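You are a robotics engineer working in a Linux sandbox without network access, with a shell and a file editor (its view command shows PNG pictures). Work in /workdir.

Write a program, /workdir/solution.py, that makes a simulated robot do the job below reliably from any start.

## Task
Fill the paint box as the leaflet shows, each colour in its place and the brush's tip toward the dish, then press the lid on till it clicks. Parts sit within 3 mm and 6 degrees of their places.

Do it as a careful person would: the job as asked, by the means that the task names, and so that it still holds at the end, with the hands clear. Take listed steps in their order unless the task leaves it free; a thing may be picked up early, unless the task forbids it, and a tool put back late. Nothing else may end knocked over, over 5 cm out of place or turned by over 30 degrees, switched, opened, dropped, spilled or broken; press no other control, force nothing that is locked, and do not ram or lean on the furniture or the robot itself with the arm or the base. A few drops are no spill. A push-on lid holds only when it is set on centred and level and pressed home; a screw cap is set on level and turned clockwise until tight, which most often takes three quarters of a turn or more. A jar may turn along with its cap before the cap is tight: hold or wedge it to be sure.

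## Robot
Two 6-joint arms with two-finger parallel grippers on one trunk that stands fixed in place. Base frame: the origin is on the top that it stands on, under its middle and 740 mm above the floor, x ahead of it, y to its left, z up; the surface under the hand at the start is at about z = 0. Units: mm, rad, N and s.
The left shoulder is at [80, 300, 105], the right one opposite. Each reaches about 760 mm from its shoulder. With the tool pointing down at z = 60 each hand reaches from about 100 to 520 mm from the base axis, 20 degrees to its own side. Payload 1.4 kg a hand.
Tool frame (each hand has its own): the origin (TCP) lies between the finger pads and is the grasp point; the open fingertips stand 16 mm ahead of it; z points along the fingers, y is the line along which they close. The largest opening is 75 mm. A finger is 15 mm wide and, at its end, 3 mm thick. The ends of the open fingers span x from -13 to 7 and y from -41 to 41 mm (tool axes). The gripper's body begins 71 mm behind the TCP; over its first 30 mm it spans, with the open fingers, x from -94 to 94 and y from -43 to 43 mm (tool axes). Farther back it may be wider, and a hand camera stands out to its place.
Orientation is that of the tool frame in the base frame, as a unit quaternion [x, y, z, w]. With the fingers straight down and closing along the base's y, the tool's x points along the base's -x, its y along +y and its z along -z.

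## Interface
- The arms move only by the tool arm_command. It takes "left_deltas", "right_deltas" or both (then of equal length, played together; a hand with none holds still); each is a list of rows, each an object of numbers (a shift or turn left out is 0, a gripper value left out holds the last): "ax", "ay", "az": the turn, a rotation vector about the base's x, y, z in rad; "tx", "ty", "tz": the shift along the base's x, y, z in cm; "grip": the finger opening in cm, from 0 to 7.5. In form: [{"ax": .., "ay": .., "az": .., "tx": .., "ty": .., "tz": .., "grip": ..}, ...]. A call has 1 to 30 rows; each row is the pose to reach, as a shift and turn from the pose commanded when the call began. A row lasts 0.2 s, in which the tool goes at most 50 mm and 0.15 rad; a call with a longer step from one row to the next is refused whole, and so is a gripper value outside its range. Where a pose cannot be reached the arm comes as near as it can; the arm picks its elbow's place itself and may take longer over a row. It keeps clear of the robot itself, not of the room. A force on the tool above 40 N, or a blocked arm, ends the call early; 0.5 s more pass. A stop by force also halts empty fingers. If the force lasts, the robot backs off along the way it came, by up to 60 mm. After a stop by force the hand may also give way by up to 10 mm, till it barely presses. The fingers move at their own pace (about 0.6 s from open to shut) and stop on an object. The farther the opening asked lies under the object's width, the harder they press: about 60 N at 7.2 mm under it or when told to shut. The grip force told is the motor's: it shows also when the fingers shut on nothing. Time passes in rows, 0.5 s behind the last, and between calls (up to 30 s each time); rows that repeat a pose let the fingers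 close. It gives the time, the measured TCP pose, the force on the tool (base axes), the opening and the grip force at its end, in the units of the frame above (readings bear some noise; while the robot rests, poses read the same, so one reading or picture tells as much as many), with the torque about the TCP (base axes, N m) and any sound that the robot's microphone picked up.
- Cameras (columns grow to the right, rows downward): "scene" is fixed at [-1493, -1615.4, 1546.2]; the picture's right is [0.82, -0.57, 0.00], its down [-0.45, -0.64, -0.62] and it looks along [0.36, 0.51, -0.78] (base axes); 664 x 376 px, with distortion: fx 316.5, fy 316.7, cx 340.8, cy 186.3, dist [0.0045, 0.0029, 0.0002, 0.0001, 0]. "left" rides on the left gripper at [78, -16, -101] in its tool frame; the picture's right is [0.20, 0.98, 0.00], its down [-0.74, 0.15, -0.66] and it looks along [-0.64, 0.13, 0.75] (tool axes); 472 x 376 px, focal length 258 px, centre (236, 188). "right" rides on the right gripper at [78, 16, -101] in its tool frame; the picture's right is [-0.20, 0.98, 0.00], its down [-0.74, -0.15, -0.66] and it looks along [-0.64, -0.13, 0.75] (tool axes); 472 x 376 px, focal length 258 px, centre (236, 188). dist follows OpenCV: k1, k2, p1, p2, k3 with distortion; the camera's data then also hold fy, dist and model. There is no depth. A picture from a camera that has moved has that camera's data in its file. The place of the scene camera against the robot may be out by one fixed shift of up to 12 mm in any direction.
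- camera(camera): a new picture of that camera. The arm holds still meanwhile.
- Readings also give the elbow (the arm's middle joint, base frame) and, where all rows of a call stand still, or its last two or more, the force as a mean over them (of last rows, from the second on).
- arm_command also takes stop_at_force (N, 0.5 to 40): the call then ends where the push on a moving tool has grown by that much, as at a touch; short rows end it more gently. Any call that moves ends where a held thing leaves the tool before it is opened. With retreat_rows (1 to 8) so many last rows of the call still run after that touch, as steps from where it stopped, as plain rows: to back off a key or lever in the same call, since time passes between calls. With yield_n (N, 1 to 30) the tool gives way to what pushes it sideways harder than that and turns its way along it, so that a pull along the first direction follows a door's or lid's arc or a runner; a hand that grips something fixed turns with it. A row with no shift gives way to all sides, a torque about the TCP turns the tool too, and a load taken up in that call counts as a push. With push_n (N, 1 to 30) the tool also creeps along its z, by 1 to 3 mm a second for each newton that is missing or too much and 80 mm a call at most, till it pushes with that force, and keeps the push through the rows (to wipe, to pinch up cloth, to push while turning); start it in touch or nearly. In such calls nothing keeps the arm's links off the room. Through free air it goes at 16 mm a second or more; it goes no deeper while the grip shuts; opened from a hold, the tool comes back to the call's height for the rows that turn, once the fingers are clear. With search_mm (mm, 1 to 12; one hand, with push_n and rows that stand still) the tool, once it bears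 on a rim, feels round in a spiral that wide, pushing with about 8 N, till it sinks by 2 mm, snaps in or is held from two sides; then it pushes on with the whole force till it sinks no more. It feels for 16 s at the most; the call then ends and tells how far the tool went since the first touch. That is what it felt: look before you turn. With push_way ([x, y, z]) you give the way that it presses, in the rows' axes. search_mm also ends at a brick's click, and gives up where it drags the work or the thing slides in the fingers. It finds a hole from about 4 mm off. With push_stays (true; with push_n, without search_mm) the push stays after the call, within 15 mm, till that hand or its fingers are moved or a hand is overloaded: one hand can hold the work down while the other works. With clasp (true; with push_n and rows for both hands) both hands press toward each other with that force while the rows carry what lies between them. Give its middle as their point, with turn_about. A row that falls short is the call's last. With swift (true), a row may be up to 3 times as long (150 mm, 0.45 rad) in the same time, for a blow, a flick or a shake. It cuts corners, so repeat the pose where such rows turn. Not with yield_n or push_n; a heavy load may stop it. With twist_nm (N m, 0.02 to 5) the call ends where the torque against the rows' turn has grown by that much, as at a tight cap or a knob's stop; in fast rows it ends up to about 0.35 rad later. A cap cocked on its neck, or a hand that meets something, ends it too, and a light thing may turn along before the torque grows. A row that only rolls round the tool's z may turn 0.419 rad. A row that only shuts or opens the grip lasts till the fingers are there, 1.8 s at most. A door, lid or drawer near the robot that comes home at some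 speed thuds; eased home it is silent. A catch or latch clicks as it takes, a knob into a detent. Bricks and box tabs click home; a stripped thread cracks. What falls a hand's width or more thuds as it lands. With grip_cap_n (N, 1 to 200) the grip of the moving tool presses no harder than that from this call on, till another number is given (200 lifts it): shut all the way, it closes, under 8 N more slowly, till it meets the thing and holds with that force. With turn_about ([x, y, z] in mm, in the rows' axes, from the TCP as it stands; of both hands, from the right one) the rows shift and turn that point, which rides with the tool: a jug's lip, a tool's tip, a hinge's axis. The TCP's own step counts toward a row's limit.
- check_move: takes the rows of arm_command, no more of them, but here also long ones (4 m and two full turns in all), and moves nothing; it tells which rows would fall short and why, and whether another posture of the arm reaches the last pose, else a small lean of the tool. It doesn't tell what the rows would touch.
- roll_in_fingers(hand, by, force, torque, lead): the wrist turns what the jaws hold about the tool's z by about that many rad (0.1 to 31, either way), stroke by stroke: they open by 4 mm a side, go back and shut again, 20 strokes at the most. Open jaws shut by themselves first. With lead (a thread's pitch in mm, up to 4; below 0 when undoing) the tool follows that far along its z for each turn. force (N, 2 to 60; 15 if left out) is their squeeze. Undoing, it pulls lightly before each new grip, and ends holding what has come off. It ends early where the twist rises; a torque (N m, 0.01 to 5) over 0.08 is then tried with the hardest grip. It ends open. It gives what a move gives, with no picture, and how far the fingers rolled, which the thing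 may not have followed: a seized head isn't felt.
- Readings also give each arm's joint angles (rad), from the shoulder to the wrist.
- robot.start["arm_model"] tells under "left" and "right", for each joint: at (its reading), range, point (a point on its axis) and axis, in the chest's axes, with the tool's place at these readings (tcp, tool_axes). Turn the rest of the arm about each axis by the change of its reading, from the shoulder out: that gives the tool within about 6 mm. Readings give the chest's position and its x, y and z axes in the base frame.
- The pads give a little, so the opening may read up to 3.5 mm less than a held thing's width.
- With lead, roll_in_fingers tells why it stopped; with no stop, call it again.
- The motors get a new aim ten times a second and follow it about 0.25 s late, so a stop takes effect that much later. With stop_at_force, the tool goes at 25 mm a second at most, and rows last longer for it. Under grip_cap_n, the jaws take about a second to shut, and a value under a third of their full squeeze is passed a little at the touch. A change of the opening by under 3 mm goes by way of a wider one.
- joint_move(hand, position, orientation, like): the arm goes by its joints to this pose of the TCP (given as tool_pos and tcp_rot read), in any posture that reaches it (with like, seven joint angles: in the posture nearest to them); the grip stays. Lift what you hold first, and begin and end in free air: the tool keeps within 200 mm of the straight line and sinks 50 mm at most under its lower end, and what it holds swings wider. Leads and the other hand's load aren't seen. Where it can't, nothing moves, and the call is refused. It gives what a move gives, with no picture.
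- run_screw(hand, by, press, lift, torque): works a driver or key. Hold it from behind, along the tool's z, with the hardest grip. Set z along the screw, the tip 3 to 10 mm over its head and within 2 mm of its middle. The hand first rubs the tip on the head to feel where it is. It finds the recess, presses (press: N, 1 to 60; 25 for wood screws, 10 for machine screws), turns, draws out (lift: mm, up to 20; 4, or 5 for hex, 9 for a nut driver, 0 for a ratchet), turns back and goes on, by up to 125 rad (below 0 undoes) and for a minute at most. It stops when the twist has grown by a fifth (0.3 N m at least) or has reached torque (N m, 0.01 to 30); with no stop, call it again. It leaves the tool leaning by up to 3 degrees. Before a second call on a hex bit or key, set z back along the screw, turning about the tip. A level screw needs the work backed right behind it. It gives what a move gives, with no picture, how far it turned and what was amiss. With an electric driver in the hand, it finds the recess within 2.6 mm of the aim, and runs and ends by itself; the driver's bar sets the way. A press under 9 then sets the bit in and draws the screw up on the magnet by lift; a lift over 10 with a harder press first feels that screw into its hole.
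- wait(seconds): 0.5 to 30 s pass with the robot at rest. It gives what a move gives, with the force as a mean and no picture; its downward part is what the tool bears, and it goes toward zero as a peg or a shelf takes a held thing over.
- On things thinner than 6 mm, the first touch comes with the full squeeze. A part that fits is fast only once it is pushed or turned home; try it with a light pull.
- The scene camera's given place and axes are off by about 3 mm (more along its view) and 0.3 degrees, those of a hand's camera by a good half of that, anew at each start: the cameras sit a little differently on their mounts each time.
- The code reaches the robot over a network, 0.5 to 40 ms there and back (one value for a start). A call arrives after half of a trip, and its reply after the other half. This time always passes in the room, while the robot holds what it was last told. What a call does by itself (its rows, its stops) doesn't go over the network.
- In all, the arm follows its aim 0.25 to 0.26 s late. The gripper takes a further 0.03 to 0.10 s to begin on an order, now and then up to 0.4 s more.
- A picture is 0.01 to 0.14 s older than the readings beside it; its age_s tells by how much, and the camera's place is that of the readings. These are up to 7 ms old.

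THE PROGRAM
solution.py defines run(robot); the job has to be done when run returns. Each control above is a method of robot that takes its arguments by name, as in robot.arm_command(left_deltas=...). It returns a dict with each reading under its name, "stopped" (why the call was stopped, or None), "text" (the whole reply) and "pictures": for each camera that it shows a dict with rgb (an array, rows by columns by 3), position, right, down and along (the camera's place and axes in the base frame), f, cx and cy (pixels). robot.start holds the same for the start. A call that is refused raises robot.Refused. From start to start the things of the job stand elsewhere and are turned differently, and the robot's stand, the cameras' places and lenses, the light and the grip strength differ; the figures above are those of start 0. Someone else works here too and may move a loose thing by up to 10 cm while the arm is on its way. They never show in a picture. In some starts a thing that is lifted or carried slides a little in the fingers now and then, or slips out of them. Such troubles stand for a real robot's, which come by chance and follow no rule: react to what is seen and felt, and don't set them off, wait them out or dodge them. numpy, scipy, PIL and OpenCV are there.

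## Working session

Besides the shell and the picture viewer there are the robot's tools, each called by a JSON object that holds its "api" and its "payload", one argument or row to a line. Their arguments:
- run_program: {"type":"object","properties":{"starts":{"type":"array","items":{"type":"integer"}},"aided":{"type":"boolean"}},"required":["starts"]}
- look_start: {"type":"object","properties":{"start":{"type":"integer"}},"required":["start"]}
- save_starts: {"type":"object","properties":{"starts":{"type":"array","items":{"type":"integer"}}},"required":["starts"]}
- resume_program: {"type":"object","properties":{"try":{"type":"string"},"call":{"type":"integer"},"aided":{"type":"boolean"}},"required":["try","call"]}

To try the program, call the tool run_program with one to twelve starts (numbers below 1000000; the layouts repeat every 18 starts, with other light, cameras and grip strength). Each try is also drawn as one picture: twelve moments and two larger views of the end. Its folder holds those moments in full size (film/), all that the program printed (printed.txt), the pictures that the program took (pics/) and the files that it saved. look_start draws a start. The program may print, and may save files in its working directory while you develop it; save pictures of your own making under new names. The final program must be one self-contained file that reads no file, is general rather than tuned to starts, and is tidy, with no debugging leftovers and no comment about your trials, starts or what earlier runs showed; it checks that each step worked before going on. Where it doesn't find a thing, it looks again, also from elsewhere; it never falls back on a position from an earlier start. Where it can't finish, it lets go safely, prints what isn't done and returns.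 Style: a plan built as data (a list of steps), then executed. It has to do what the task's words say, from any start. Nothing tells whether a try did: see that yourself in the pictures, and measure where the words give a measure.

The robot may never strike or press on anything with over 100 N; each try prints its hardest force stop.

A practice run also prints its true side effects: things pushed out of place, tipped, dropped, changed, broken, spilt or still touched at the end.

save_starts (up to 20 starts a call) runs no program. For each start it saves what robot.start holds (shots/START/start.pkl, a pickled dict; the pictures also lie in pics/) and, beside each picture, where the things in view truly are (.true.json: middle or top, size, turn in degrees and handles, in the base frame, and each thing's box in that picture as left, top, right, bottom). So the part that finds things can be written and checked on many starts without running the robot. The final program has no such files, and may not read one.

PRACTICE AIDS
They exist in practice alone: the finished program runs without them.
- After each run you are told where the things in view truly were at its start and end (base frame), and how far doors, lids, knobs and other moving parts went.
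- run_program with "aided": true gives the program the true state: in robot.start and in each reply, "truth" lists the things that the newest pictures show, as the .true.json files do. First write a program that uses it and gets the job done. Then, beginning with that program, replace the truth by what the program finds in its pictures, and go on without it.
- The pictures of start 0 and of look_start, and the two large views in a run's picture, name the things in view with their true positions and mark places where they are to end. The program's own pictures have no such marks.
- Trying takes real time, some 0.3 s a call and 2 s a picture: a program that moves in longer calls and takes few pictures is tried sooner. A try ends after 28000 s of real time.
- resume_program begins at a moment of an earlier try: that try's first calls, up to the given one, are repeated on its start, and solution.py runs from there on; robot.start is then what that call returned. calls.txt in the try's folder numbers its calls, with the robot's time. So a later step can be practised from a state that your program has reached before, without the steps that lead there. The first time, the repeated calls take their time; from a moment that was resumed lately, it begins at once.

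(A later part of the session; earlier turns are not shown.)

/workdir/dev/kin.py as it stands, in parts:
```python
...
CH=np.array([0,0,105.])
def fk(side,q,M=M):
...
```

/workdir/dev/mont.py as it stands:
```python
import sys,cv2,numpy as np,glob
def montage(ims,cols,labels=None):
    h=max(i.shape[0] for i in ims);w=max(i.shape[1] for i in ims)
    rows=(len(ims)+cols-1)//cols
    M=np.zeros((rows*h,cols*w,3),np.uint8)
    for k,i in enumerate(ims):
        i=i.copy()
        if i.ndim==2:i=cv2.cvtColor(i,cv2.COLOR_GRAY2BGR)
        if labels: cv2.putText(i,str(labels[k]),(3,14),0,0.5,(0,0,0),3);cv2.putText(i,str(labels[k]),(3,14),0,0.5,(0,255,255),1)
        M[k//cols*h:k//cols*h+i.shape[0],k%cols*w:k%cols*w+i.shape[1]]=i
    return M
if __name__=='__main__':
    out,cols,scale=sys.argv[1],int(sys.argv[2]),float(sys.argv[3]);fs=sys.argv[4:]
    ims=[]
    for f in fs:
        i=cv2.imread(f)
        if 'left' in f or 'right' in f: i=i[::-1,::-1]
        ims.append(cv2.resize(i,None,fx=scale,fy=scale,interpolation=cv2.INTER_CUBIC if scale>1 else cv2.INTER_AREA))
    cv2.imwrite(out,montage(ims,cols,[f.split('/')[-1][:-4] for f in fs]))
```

View /tmp/m.png

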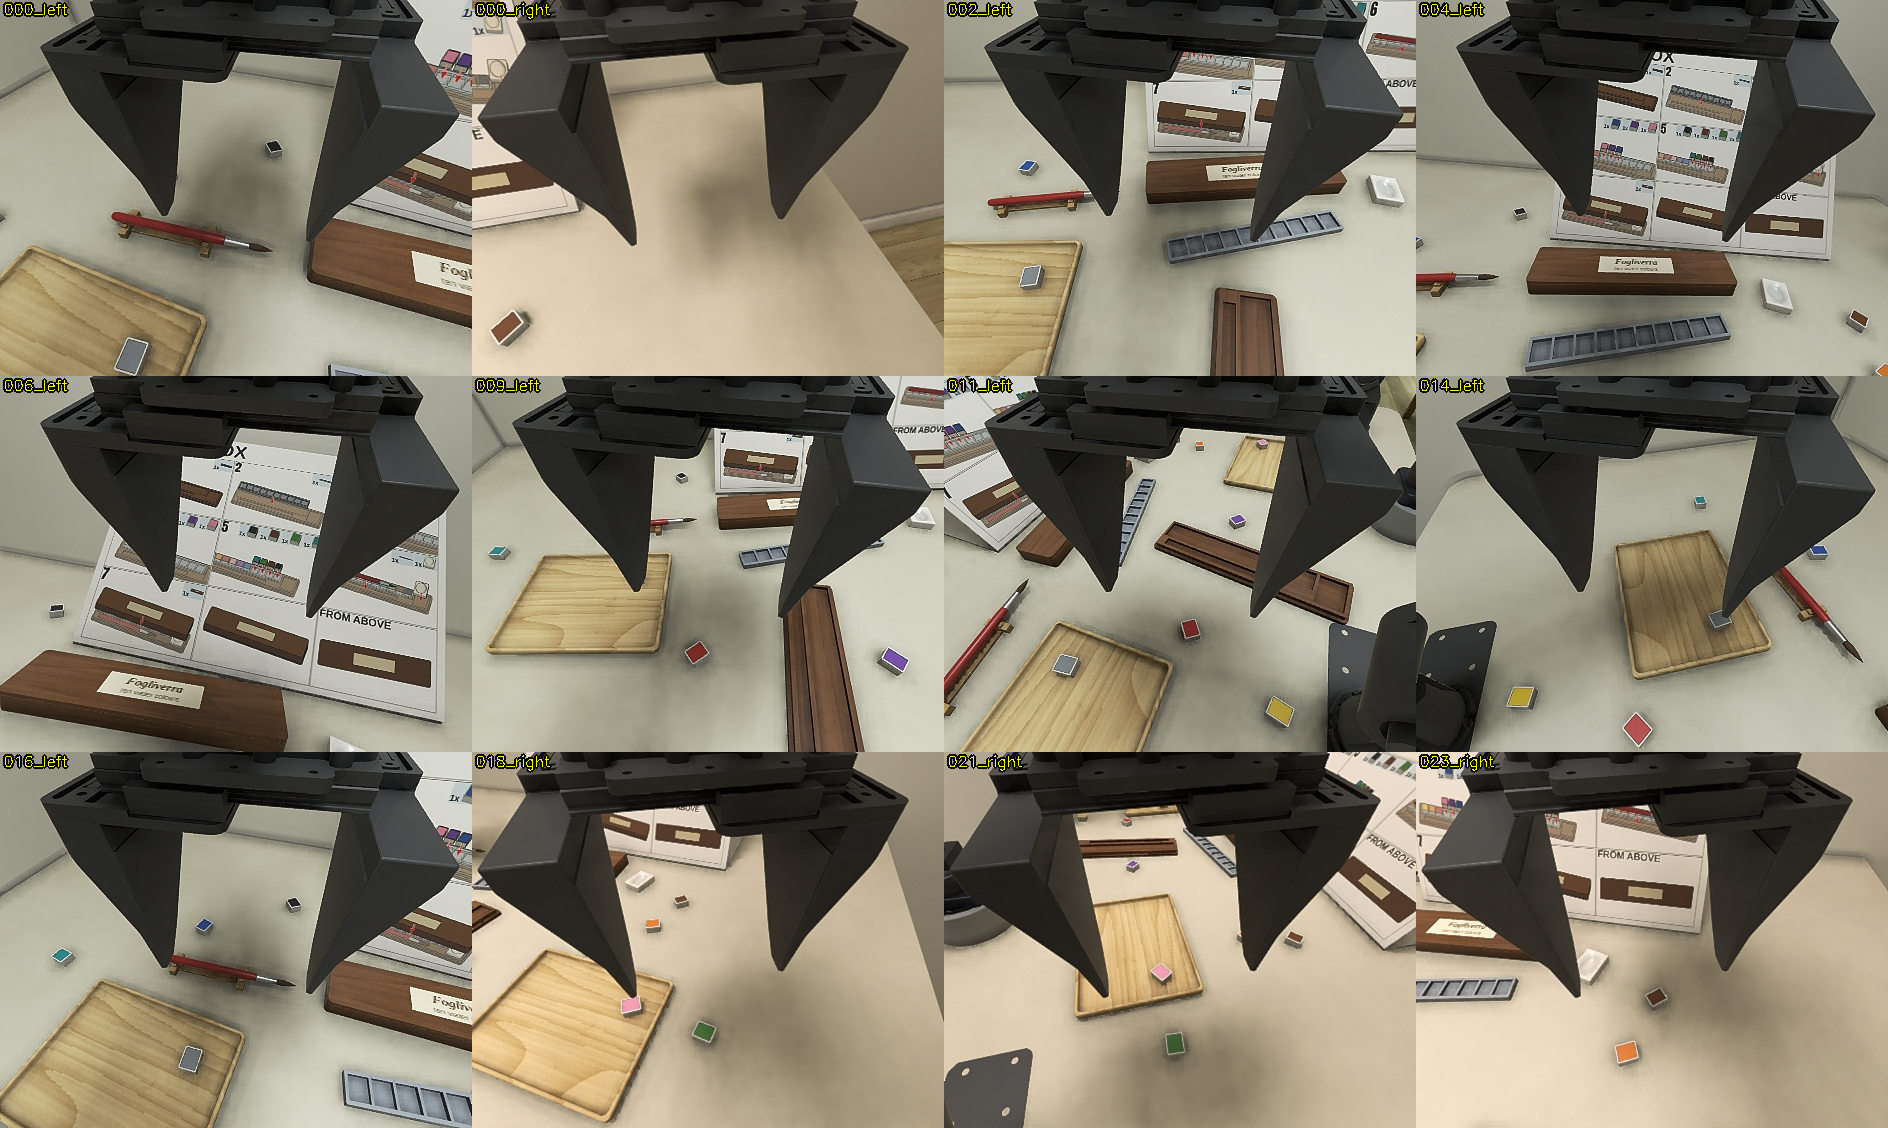

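View /workdir/runs/003_start0/film.png

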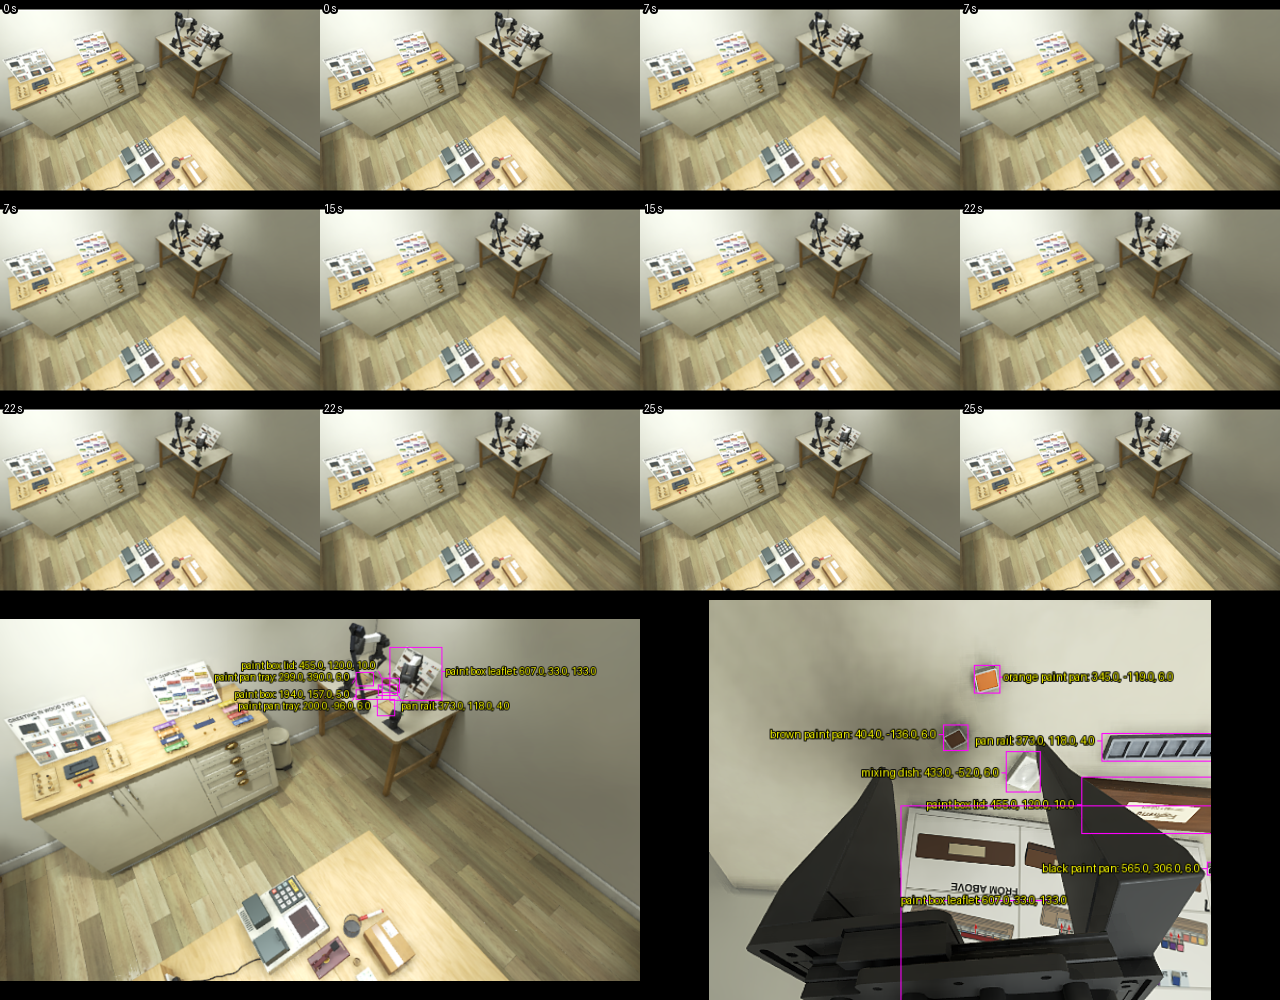

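```bash
cd /workdir && cat > dev/base0.py <<'EOF'
import numpy as np, pickle
from scipy.spatial.transform import Rotation as Rot
DOWN=np.diag([-1.,1,-1])
def ori(yaw,pitch=0,roll=0):
    return Rot.from_euler('z',yaw,degrees=True).as_matrix()@Rot.from_euler('y',-pitch,degrees=True).as_matrix()@Rot.from_euler('x',roll,degrees=True).as_matrix()@DOWN
LOG=[];TR={}
def note(o):
    for t in o.get('truth',[]): TR[t['name']]=t
class Arm:
    def __init__(s,robot,side):
        s.r=robot;s.side=side;s.o=robot.start;note(robot.start)
        s.cam=np.array([78,-16 if side=='left' else 16,-101.])
        s.p=np.array(robot.start[side+'_tool_pos']);s.R=Rot.from_quat(robot.start[side+'_tcp_rot']).as_matrix()
    def go(s,p,R=None,grip=None,hold=2,step=35,**kw):
        p=np.array(p,float);R=s.R if R is None else R
        d=p-s.p;w=Rot.from_matrix(R@s.R.T).as_rotvec()
        n=int(max(np.linalg.norm(d)/step,np.linalg.norm(w)/0.13))+1
        rows=[]
        for i in list(range(1,n+1))+[n]*hold:
            t=d*i/n/10;a=w*i/n
            row=dict(tx=t[0],ty=t[1],tz=t[2],ax=a[0],ay=a[1],az=a[2])
            if grip is not None: row['grip']=grip/10
            rows.append({k:float(v) for k,v in row.items()})
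        o=s.o=s.r.arm_command(**{s.side+'_deltas':rows},**kw)
        s.p=p;s.R=R
        if o['stopped']: print('STOPPED',o['text'])
        return o
    def snap(s,tag=''):
        o=s.r.camera(camera=s.side);note(o)
        LOG.append(dict(tag=tag,side=s.side,pic=o['pictures'][s.side],truth=o.get('truth'),read={k:v for k,v in s.o.items() if k not in('pictures','truth')},cmd=(s.p,s.R)))
        return o
def save(robot):
    pickle.dump(dict(log=LOG,truth=TR,start=robot.start),open('log.pkl','wb'))
EOF
cat dev/base0.py > solution.py; cat >> solution.py <<'EOF'
def run(robot):
    L=Arm(robot,'left');Rr=Arm(robot,'right')
    t=TR['paint box leaflet'];c=np.array(t['centre']);c[0]-=25
    n=np.array([-.87,0,.5]);up=np.array([.5,0,.87])
    L.go((380,280,260),ori(0,60))
    for d,dy,du in [(290,0,0),(200,130,0),(200,0,0),(200,-100,0),(200,-100,80),(200,60,80),(200,60,-60)]:
        cam=c+n*d+up*du+[0,dy,0]
        R=ori(-10,118)
        L.go(cam-R@L.cam,R);L.snap()
        print(L.p.round(),L.o['left_tool_pos'])
    save(robot)
EOF
```

```text
(no output)
```

{"api": "run_program", "payload": {
  "starts": [1,5,9,19],
  "aided": true
}}

```text
start 1: the program ran to its end; ended at 16 s after 15 calls; force stops 0; side effects: none; picture: runs/004_start1/film.png
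truly, at the start (base frame, mm): paint box middle [262.0, 144.0, 5.0], turned -83.0 degrees; pan rail middle [372.0, 140.0, 4.0], turned -89.0 degrees; red paint pan middle [324.0, 376.0, 10.0], turned 173.0 degrees; blue paint pan middle [411.0, 316.0, 6.0], turned 104.0 degrees; teal paint pan middle [383.0, 273.0, 6.0], turned -64.0 degrees; brown paint pan middle [432.0, 133.0, 6.0], turned -34.0 degrees; black paint pan middle [463.0, 510.0, 6.0], turned 86.0 degrees; paint brush middle [472.0, 362.0, 13.0], turned -89.0 degrees; paint box lid middle [497.0, 99.0, 10.0], turned -87.0 degrees; brush rest middle [472.0, 384.0, 6.0], turned -89.0 degrees; paint pan tray middle [277.0, 378.0, 6.0], turned -90.0 degrees; paint pan tray middle [299.0, -100.0, 6.0], turned -90.0 degrees; paint box leaflet middle [643.0, 145.0, 133.0], turned -90.0 degrees
truly, at the end (base frame, mm): paint box middle [262.0, 144.0, 5.0], turned -83.0 degrees; pan rail middle [372.0, 140.0, 4.0], turned -89.0 degrees; paint box lid middle [497.0, 99.0, 10.0], turned -87.0 degrees; paint pan tray middle [299.0, -100.0, 6.0], turned -90.0 degrees; paint box leaflet middle [643.0, 145.0, 133.0], turned -90.0 degrees; paint pan tray middle [277.0, 378.0, 6.0], turned -90.0 degrees
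[420. 152. 394.] [420.2, 154.1, 398.7]
[499. 282. 349.] [498.5, 283.3, 342.6]
[499. 152. 349.] [496.5, 152.1, 340.6]
[499.  52. 349.] [495.1, 51.9, 343.6]
[539.  52. 419.] [531.2, 55.2, 423.9]
[539. 212. 419.] [542.1, 212.7, 421.4]
[469. 212. 297.] [473.0, 211.6, 293.7]

start 5: the program ran to its end; ended at 16 s after 15 calls; force stops 0; side effects: none; picture: runs/004_start5/film.png
truly, at the start (base frame, mm): paint box middle [294.0, 145.0, 5.0], turned -90.0 degrees; pan rail middle [381.0, 187.0, 4.0], turned -91.0 degrees; yellow paint pan middle [385.0, 511.0, 6.0], turned 148.0 degrees; purple paint pan middle [502.0, -104.0, 6.0], turned -95.0 degrees; black paint pan middle [427.0, 297.0, 6.0], turned 170.0 degrees; paint brush middle [432.0, 400.0, 13.0], turned -75.0 degrees; paint box lid middle [466.0, 135.0, 10.0], turned -83.0 degrees; grey paint pan middle [326.0, 340.0, 10.0], turned -83.0 degrees; brush rest middle [426.0, 421.0, 6.0], turned -75.0 degrees; paint pan tray middle [299.0, 390.0, 6.0], turned -90.0 degrees; paint pan tray middle [299.0, -100.0, 6.0], turned -90.0 degrees; paint box leaflet middle [650.0, 256.0, 133.0], turned -91.0 degrees
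truly, at the end (base frame, mm): paint box middle [294.0, 145.0, 5.0], turned -90.0 degrees; pan rail middle [381.0, 187.0, 4.0], turned -91.0 degrees; purple paint pan middle [502.0, -104.0, 6.0], turned -95.0 degrees; paint box lid middle [466.0, 135.0, 10.0], turned -83.0 degrees; paint pan tray middle [299.0, -100.0, 6.0], turned -90.0 degrees; paint box leaflet middle [650.0, 256.0, 133.0], turned -91.0 degrees; paint pan tray middle [299.0, 390.0, 6.0], turned -90.0 degrees
[427. 263. 394.] [425.3, 262.7, 402.1]
[506. 393. 349.] [503.9, 392.3, 340.4]
[506. 263. 349.] [508.8, 259.7, 352.9]
[506. 163. 349.] [501.5, 162.7, 345.4]
[546. 163. 419.] [540.2, 163.0, 419.6]
[546. 323. 419.] [548.0, 325.0, 416.8]
[476. 323. 297.] [480.9, 322.7, 294.8]

start 9: the program ran to its end; ended at 16 s after 15 calls; force stops 0; side effects: none; picture: runs/004_start9/film.png
truly, at the start (base frame, mm): paint box middle [204.0, 119.0, 5.0], turned -35.0 degrees; pan rail middle [386.0, 180.0, 4.0], turned -86.0 degrees; blue paint pan middle [479.0, 468.0, 6.0], turned 8.0 degrees; brown paint pan middle [481.0, -152.0, 6.0], turned 32.0 degrees; paint brush middle [416.0, 373.0, 13.0], turned -104.0 degrees; paint box lid middle [467.0, 148.0, 10.0], turned -93.0 degrees; grey paint pan middle [326.0, 340.0, 10.0], turned -83.0 degrees; brush rest middle [422.0, 394.0, 6.0], turned -104.0 degrees; paint pan tray middle [299.0, 390.0, 6.0], turned -90.0 degrees; paint pan tray middle [341.0, -118.0, 6.0], turned -86.0 degrees; paint box leaflet middle [634.0, 176.0, 133.0], turned -91.0 degrees
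truly, at the end (base frame, mm): paint box middle [204.0, 119.0, 5.0], turned -35.0 degrees; pan rail middle [386.0, 180.0, 4.0], turned -86.0 degrees; brown paint pan middle [481.0, -152.0, 6.0], turned 32.0 degrees; paint box lid middle [467.0, 148.0, 10.0], turned -93.0 degrees; paint pan tray middle [341.0, -118.0, 6.0], turned -86.0 degrees; paint box leaflet middle [634.0, 176.0, 133.0], turned -91.0 degrees; paint pan tray middle [299.0, 390.0, 6.0], turned -90.0 degrees
[411. 183. 394.] [409.9, 184.7, 399.1]
[490. 313. 349.] [488.6, 311.9, 337.4]
[490. 183. 349.] [485.5, 182.3, 343.0]
[490.  83. 349.] [488.2, 83.4, 341.6]
[530.  83. 419.] [524.0, 86.1, 420.5]
[530. 243. 419.] [534.2, 243.9, 421.0]
[460. 243. 297.] [464.4, 243.7, 292.6]

start 19: the program ran to its end; ended at 16 s after 15 calls; force stops 0; side effects: none; picture: runs/004_start19/film.png
truly, at the start (base frame, mm): paint box middle [262.0, 144.0, 5.0], turned -83.0 degrees; pan rail middle [372.0, 140.0, 4.0], turned -89.0 degrees; red paint pan middle [324.0, 376.0, 10.0], turned 173.0 degrees; blue paint pan middle [411.0, 316.0, 6.0], turned 104.0 degrees; teal paint pan middle [383.0, 273.0, 6.0], turned -64.0 degrees; brown paint pan middle [432.0, 133.0, 6.0], turned -34.0 degrees; black paint pan middle [463.0, 510.0, 6.0], turned 86.0 degrees; paint brush middle [472.0, 362.0, 13.0], turned -89.0 degrees; paint box lid middle [497.0, 99.0, 10.0], turned -87.0 degrees; brush rest middle [472.0, 384.0, 6.0], turned -89.0 degrees; paint pan tray middle [277.0, 378.0, 6.0], turned -90.0 degrees; paint pan tray middle [299.0, -100.0, 6.0], turned -90.0 degrees; paint box leaflet middle [643.0, 145.0, 133.0], turned -90.0 degrees
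truly, at the end (base frame, mm): paint box middle [262.0, 144.0, 5.0], turned -83.0 degrees; pan rail middle [372.0, 140.0, 4.0], turned -89.0 degrees; paint box lid middle [497.0, 99.0, 10.0], turned -87.0 degrees; paint pan tray middle [299.0, -100.0, 6.0], turned -90.0 degrees; paint box leaflet middle [643.0, 145.0, 133.0], turned -90.0 degrees; paint pan tray middle [277.0, 378.0, 6.0], turned -90.0 degrees
[420. 152. 394.] [419.5, 153.7, 399.9]
[499. 282. 349.] [497.7, 280.7, 343.2]
[499. 152. 349.] [495.3, 149.7, 340.4]
[499.  52. 349.] [497.3, 51.3, 344.1]
[539.  52. 419.] [532.2, 54.4, 422.7]
[539. 212. 419.] [543.7, 213.6, 421.9]
[469. 212. 297.] [474.9, 211.9, 292.2]
```

```bash
cd /workdir; ls runs/004_start1/pics; python3 dev/mont.py /tmp/m.png 3 1.3 $(for s in 1 5 9 19; do ls runs/004_start$s/pics/*left.png | sed -n '2p;3p;4p'; done)
```

```text
000_left.json
000_left.png
000_right.json
000_right.png
000_scene.json
000_scene.png
004_left.json
004_left.png
006_left.json
006_left.png
008_left.json
008_left.png
011_left.json
011_left.png
013_left.json
013_left.png
015_left.json
015_left.png
018_left.json
018_left.png
```

View /tmp/m.png

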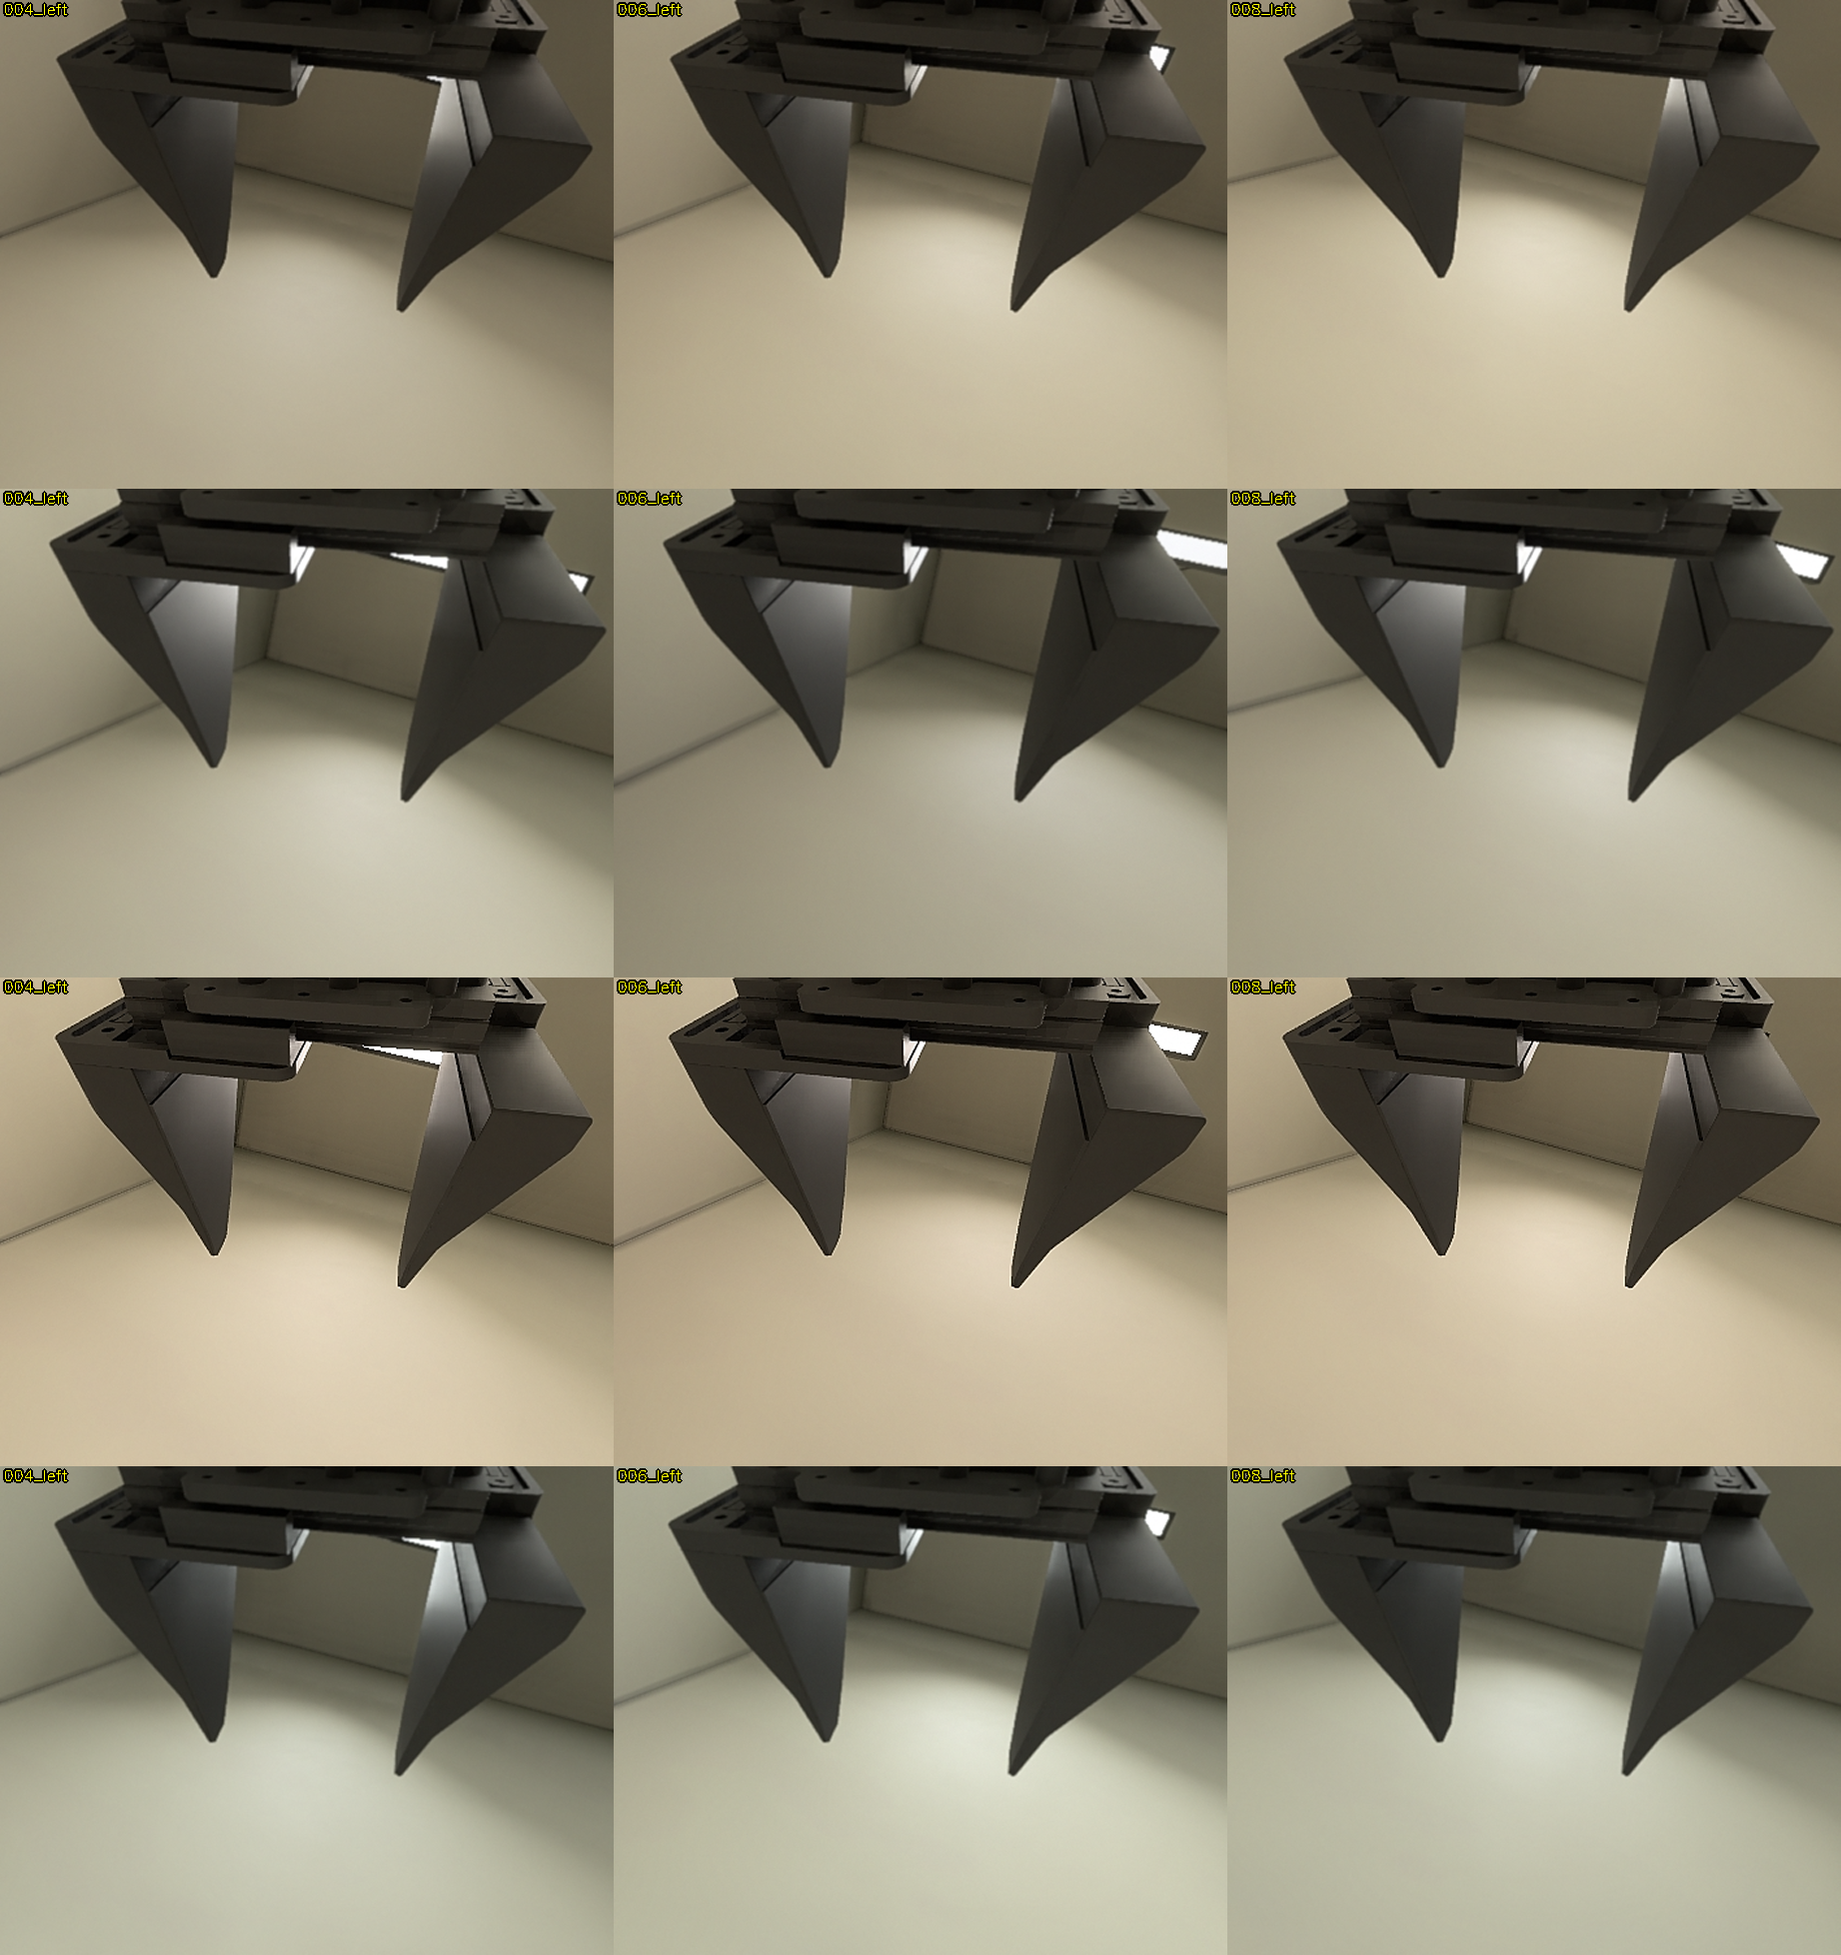

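```bash
cd /workdir; cat dev/base0.py > solution.py; cat >> solution.py <<'EOF'
def run(robot):
    L=Arm(robot,'left');Rr=Arm(robot,'right')
    t=TR['paint box leaflet'];c=np.array(t['centre']);c[0]-=25
    n=np.array([-.87,0,.5]);up=np.array([.5,0,.87])
    L.go((380,280,240),ori(0,45))
    for d,dy,du in [(290,0,0),(200,130,0),(200,0,0),(200,-100,0),(200,-100,80),(200,60,80),(200,60,-60)]:
        cam=c+n*d+up*du+[0,dy,0]
        R=ori(-10,42)
        L.go(cam-R@L.cam,R);L.snap()
    save(robot)
EOF
```

```text
(no output)
```

{"api": "run_program", "payload": {
  "starts": [1,5,19],
  "aided": true
}}

```text
start 1: the program ran to its end; ended at 14 s after 15 calls; force stops 0; side effects: none; picture: runs/005_start1/film.png
truly, at the start (base frame, mm): paint box middle [262.0, 144.0, 5.0], turned -83.0 degrees; pan rail middle [372.0, 140.0, 4.0], turned -89.0 degrees; red paint pan middle [324.0, 376.0, 10.0], turned 173.0 degrees; blue paint pan middle [411.0, 316.0, 6.0], turned 104.0 degrees; teal paint pan middle [383.0, 273.0, 6.0], turned -64.0 degrees; brown paint pan middle [432.0, 133.0, 6.0], turned -34.0 degrees; black paint pan middle [463.0, 510.0, 6.0], turned 86.0 degrees; paint brush middle [472.0, 362.0, 13.0], turned -89.0 degrees; paint box lid middle [497.0, 99.0, 10.0], turned -87.0 degrees; brush rest middle [472.0, 384.0, 6.0], turned -89.0 degrees; paint pan tray middle [277.0, 378.0, 6.0], turned -90.0 degrees; paint pan tray middle [299.0, -100.0, 6.0], turned -90.0 degrees; paint box leaflet middle [643.0, 145.0, 133.0], turned -90.0 degrees
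truly, at the end (base frame, mm): paint box middle [262.0, 144.0, 5.0], turned -83.0 degrees; pan rail middle [372.0, 140.0, 4.0], turned -89.0 degrees; paint brush middle [472.0, 362.0, 13.0], turned -89.0 degrees; paint box lid middle [497.0, 99.0, 10.0], turned -87.0 degrees; brush rest middle [472.0, 384.0, 6.0], turned -89.0 degrees; paint box leaflet middle [643.0, 145.0, 133.0], turned -90.0 degrees; paint pan tray middle [299.0, -100.0, 6.0], turned -90.0 degrees; paint pan tray middle [277.0, 378.0, 6.0], turned -90.0 degrees

start 5: the program ran to its end; ended at 14 s after 15 calls; force stops 0; side effects: none; picture: runs/005_start5/film.png
truly, at the start (base frame, mm): paint box middle [294.0, 145.0, 5.0], turned -90.0 degrees; pan rail middle [381.0, 187.0, 4.0], turned -91.0 degrees; yellow paint pan middle [385.0, 511.0, 6.0], turned 148.0 degrees; purple paint pan middle [502.0, -104.0, 6.0], turned -95.0 degrees; black paint pan middle [427.0, 297.0, 6.0], turned 170.0 degrees; paint brush middle [432.0, 400.0, 13.0], turned -75.0 degrees; paint box lid middle [466.0, 135.0, 10.0], turned -83.0 degrees; grey paint pan middle [326.0, 340.0, 10.0], turned -83.0 degrees; brush rest middle [426.0, 421.0, 6.0], turned -75.0 degrees; paint pan tray middle [299.0, 390.0, 6.0], turned -90.0 degrees; paint pan tray middle [299.0, -100.0, 6.0], turned -90.0 degrees; paint box leaflet middle [650.0, 256.0, 133.0], turned -91.0 degrees
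truly, at the end (base frame, mm): paint box middle [294.0, 145.0, 5.0], turned -90.0 degrees; pan rail middle [381.0, 187.0, 4.0], turned -91.0 degrees; purple paint pan middle [502.0, -104.0, 6.0], turned -95.0 degrees; paint box lid middle [466.0, 135.0, 10.0], turned -83.0 degrees; paint box leaflet middle [650.0, 256.0, 133.0], turned -91.0 degrees; paint pan tray middle [299.0, 390.0, 6.0], turned -90.0 degrees; paint pan tray middle [299.0, -100.0, 6.0], turned -90.0 degrees

start 19: the program ran to its end; ended at 14 s after 15 calls; force stops 0; side effects: none; picture: runs/005_start19/film.png
truly, at the start (base frame, mm): paint box middle [262.0, 144.0, 5.0], turned -83.0 degrees; pan rail middle [372.0, 140.0, 4.0], turned -89.0 degrees; red paint pan middle [324.0, 376.0, 10.0], turned 173.0 degrees; blue paint pan middle [411.0, 316.0, 6.0], turned 104.0 degrees; teal paint pan middle [383.0, 273.0, 6.0], turned -64.0 degrees; brown paint pan middle [432.0, 133.0, 6.0], turned -34.0 degrees; black paint pan middle [463.0, 510.0, 6.0], turned 86.0 degrees; paint brush middle [472.0, 362.0, 13.0], turned -89.0 degrees; paint box lid middle [497.0, 99.0, 10.0], turned -87.0 degrees; brush rest middle [472.0, 384.0, 6.0], turned -89.0 degrees; paint pan tray middle [277.0, 378.0, 6.0], turned -90.0 degrees; paint pan tray middle [299.0, -100.0, 6.0], turned -90.0 degrees; paint box leaflet middle [643.0, 145.0, 133.0], turned -90.0 degrees
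truly, at the end (base frame, mm): paint box middle [262.0, 144.0, 5.0], turned -83.0 degrees; pan rail middle [372.0, 140.0, 4.0], turned -89.0 degrees; paint brush middle [472.0, 362.0, 13.0], turned -89.0 degrees; paint box lid middle [497.0, 99.0, 10.0], turned -87.0 degrees; brush rest middle [472.0, 384.0, 6.0], turned -89.0 degrees; paint box leaflet middle [643.0, 145.0, 133.0], turned -90.0 degrees; paint pan tray middle [299.0, -100.0, 6.0], turned -90.0 degrees; paint pan tray middle [277.0, 378.0, 6.0], turned -90.0 degrees
```

```bash
cd /workdir; python3 dev/mont.py /tmp/m.png 3 1.3 $(for s in 1 5 19; do ls runs/005_start$s/pics/*left.png | sed -n '2p;5p;7p'; done)
```

```text
(no output)
```

View /tmp/m.png

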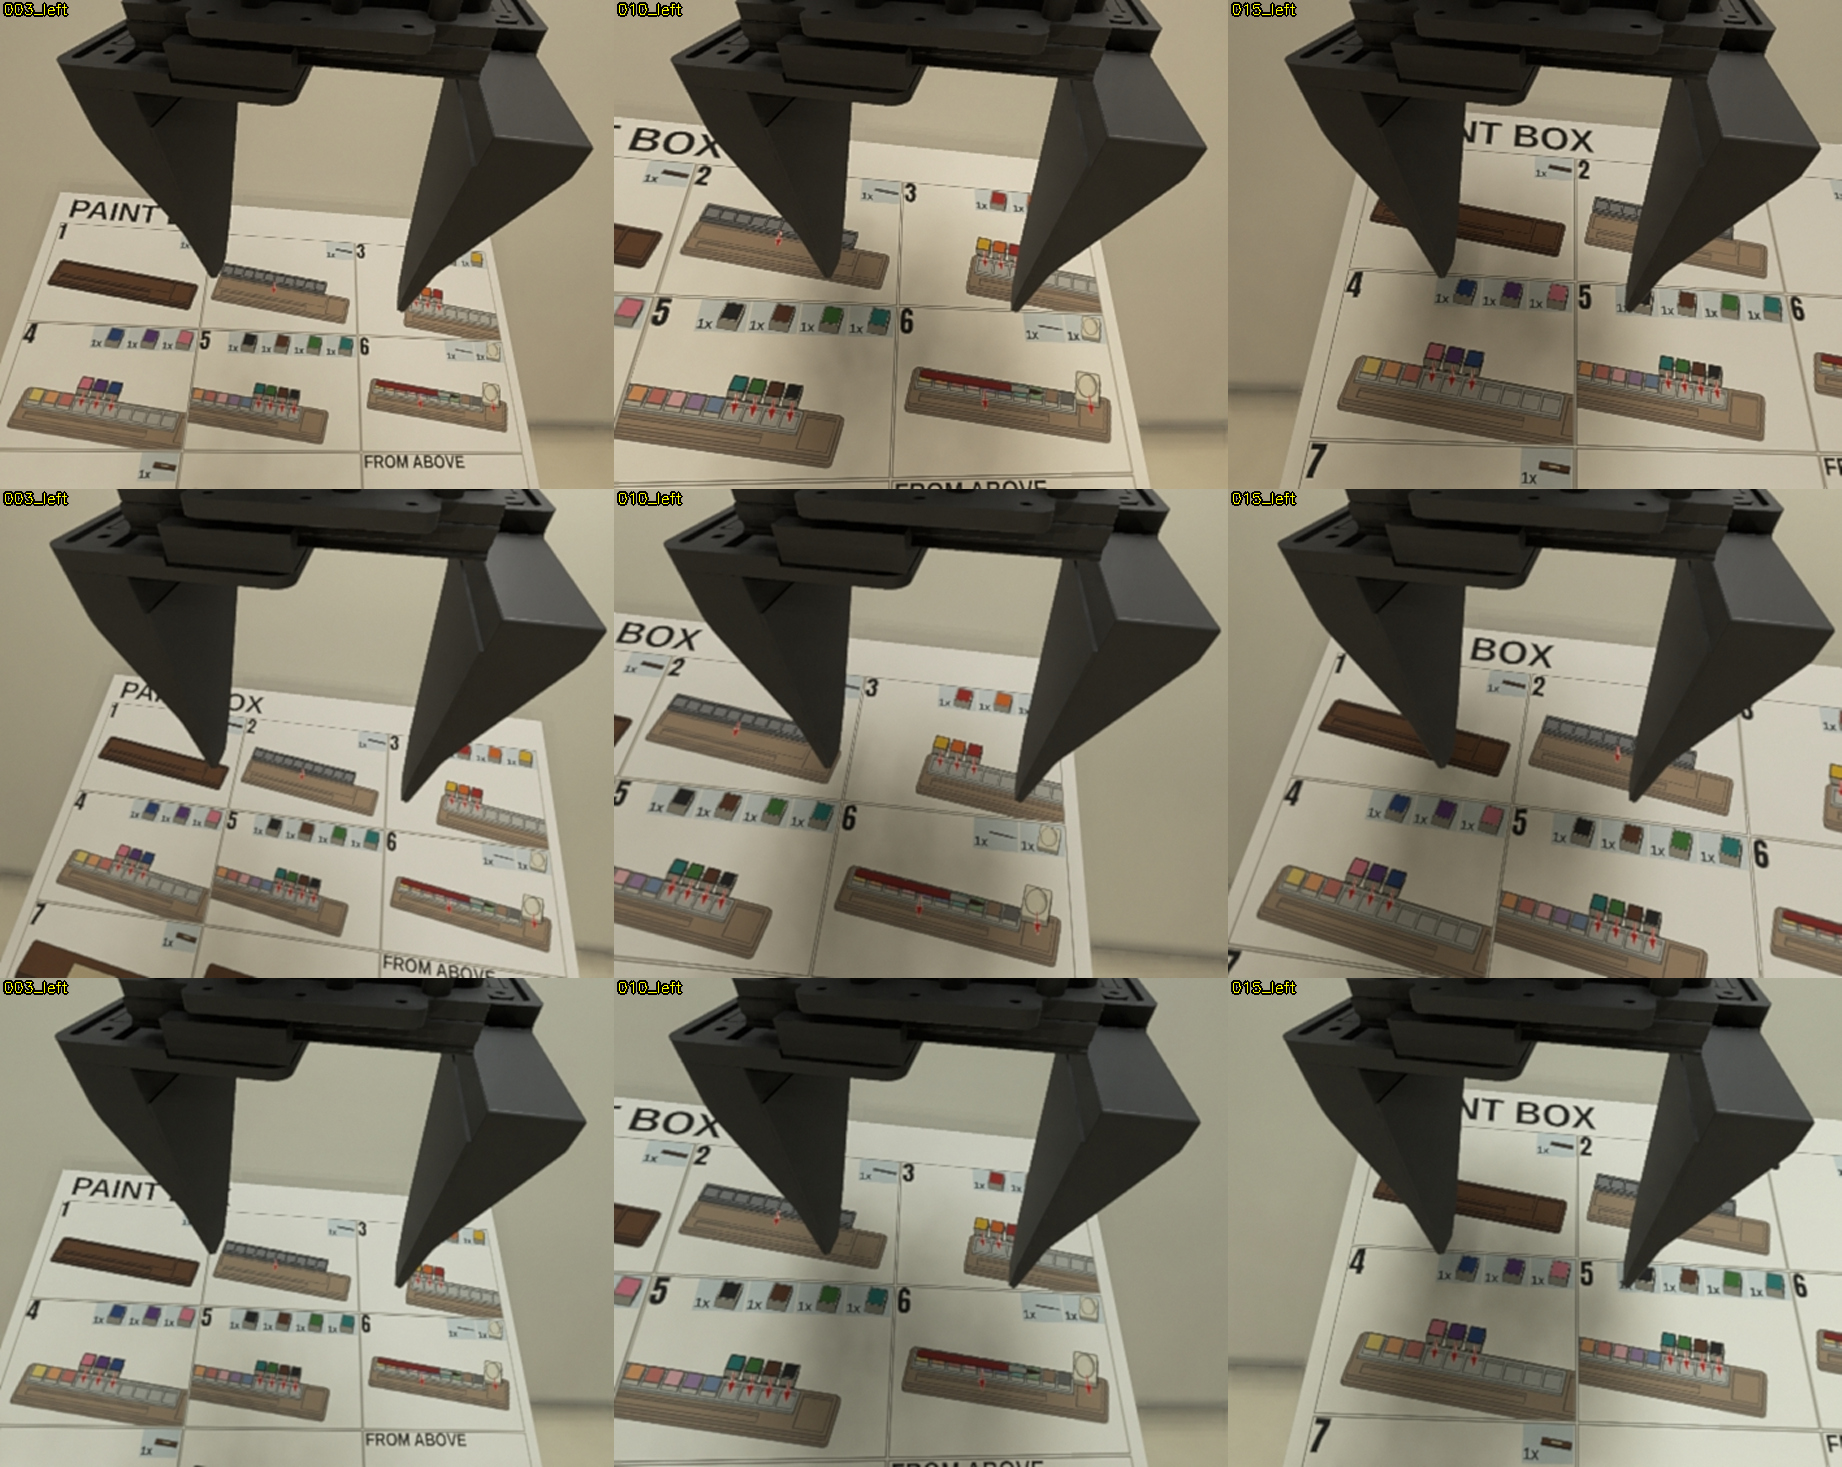

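```bash
cd /workdir
cat > /tmp/a.py <<'EOF'
import sys;sys.path.insert(0,'/workdir/dev')
from kin import *
np.set_printoptions(precision=2,suppress=True,linewidth=150)
for s in (0,1,2,3):
  d=pickle.load(open(f'/workdir/shots/{s}/start.pkl','rb'))
  for side in('left','right'):
    p=d['pictures'][side];m=d['arm_model'][side]
    R=np.array(m['tool_axes']).T
    print(s,side,R.T@(p['position']-np.array(m['tcp'])-CH),(R.T@np.c_[p['right'],p['down'],p['along']]).T.round(4).tolist(),p['f'],p['cx'],p['cy'],p.get('dist'))
# geometry at zero
for side in('left','right'):
  for s in (0,1):
    MM=pickle.load(open(f'/workdir/shots/{s}/start.pkl','rb'))['arm_model'];m=MM[side]
    q=np.array([0,0,0,np.pi/2,np.pi/2,np.pi/2,0]); R=np.eye(3); t=np.zeros(3);out=[]
    for i in range(7):
        a=np.array(m['axis'][i])
        if not a.any(): continue
        a=a/np.linalg.norm(a); p=np.array(m['point'][i])
        out.append(((R@p+t).round(1).tolist(),(R@a).round(3).tolist()))
        Ri=Rot.from_rotvec(a*(q[i]-m['at'][i])).as_matrix()
        t=t+R@(p-Ri@p); R=R@Ri
    print(side,out,fk(side,q,MM)[0])
for q in ([0,0,0,1.55,1.5,1.57-.9,1.57],[0,0,0,1.55,1.5,1.57+.9,1.57],[0,0.3,0,1.0,1.5,1.57-.9,1.57],[0,0.3,0,1.0,1.5,1.57-.9,2.0],[0,0.3,0,1.0,1.5,1.57+.9,2.0],[0,0.3,0,1.0,1.5,1.57+1.2,2.0]):
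    p,R=fk('left',q);print(q,p,p+R@[78,-16,-101],R@[-.64,.13,.75],R@[-.74,.15,-.66])
EOF
python3 /tmp/a.py
```

```text
0 left [  77.19  -15.91 -101.02] [[0.2037, 0.979, -0.0005], [-0.7382, 0.1532, -0.6568], [-0.643, 0.1342, 0.754]] 257.8 236.0 188.0 None
0 right [  78.21   15.91 -100.16] [[-0.2028, 0.9792, -0.0004], [-0.7385, -0.1532, -0.6566], [-0.6431, -0.1328, 0.7542]] 257.8 236.0 188.0 None
1 left [  77.44  -16.28 -101.06] [[0.2034, 0.9791, 0.0], [-0.7399, 0.1536, -0.655], [-0.6413, 0.1331, 0.7556]] 257.8 236.0 188.0 None
1 right [  78.04   15.99 -100.67] [[-0.2023, 0.9793, 0.001], [-0.74, -0.1522, -0.6551], [-0.6414, -0.1333, 0.7555]] 257.8 236.0 188.0 None
2 left [  77.54  -16.38 -101.12] [[0.204, 0.979, 0.0004], [-0.739, 0.1543, -0.6558], [-0.6421, 0.1334, 0.755]] 257.8 236.0 188.0 None
2 right [  77.92   16.21 -100.46] [[-0.202, 0.9794, 0.0005], [-0.7391, -0.152, -0.6563], [-0.6426, -0.133, 0.7546]] 257.8 236.0 188.0 None
3 left [  78.05  -15.8  -101.24] [[0.2025, 0.9794, 0.0], [-0.7384, 0.1527, -0.6569], [-0.6433, 0.133, 0.754]] 257.8 236.0 188.0 None
3 right [  77.63   16.01 -100.66] [[-0.2034, 0.9791, 0.0], [-0.7383, -0.1532, -0.6568], [-0.643, -0.1336, 0.7541]] 257.8 236.0 188.0 None
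left [([60.0, 300.0, -40.9], [0.0, 0.0, -1.0]), ([80.0, 299.9, -0.0], [0.0, 1.0, 0.0]), ([80.0, 300.0, 264.0], [0.0, 1.0, 0.0]), ([325.0, 300.0, 324.1], [0.0, 1.0, 0.0]), ([364.5, 300.0, 250.1], [1.0, -0.0, 0.0]), ([325.0, 300.0, 214.8], [-0.0, 0.0, 1.0])] [281.01 299.99 188.81]
left [([60.0, 300.0, -40.9], [0.0, 0.0, -1.0]), ([80.0, 300.0, 0.0], [0.0, 1.0, 0.0]), ([79.9, 300.0, 264.0], [0.0, 1.0, 0.0]), ([325.0, 300.0, 324.0], [0.0, 1.0, 0.0]), ([364.4, 300.0, 250.0], [1.0, -0.0, 0.0]), ([324.9, 300.0, 214.7], [-0.0, 0.0, 1.0])] [281.01 299.95 188.67]
right [([60.0, -300.0, -40.9], [0.0, 0.0, 1.0]), ([80.0, -300.0, 0.0], [-0.0, 1.0, 0.0]), ([80.0, -300.0, 264.1], [-0.0, 1.0, -0.0]), ([325.0, -300.0, 324.0], [-0.0, 1.0, 0.0]), ([364.5, -300.0, 250.0], [-1.0, -0.0, 0.0]), ([325.0, -300.0, 214.7], [-0.0, 0.0, -1.0])] [ 280.92 -300.03  188.75]
right [([60.0, -300.0, -40.9], [0.0, 0.0, 1.0]), ([80.0, -300.0, 0.0], [-0.0, 1.0, 0.0]), ([80.0, -300.0, 264.1], [-0.0, 1.0, 0.0]), ([325.0, -300.0, 324.0], [-0.0, 1.0, 0.0]), ([364.5, -300.0, 250.0], [-1.0, -0.0, 0.0]), ([325.0, -299.9, 214.7], [-0.0, 0.0, -1.0])] [ 280.99 -300.01  188.69]
[0, 0, 0, 1.55, 1.5, 0.67, 1.57] [336.72 142.4  291.99] [341.24 173.14 416.79] [-0.04 -0.19 -0.98] [-0.13  0.98 -0.18]
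[0, 0, 0, 1.55, 1.5, 2.47, 1.57] [343.07 402.77 223.16] [358.77 275.15 226.4 ] [-0.13  0.99  0.02] [-0.24 -0.06  0.97]
[0, 0.3, 0, 1.0, 1.5, 0.67, 1.57] [425.83 142.39 346.13] [399.33 173.13 468.17] [ 0.2  -0.19 -0.95] [-0.08  0.98 -0.21]
[0, 0.3, 0, 1.0, 1.5, 0.67, 2.0] [444.16 144.87 349.32] [450.55 184.15 471.63] [-0.07 -0.26 -0.96] [-0.4   0.9  -0.21]
[0, 0.3, 0, 1.0, 1.5, 2.47, 2.0] [465.24 405.25 290.1 ] [505.32 286.18 317.68] [-0.34  0.92 -0.18] [-0.72 -0.14  0.69]
[0, 0.3, 0, 1.0, 1.5, 2.77, 2.0] [452.8  440.36 325.07] [504.86 322.91 318.98] [-0.44  0.89  0.08] [-0.69 -0.39  0.61]
```

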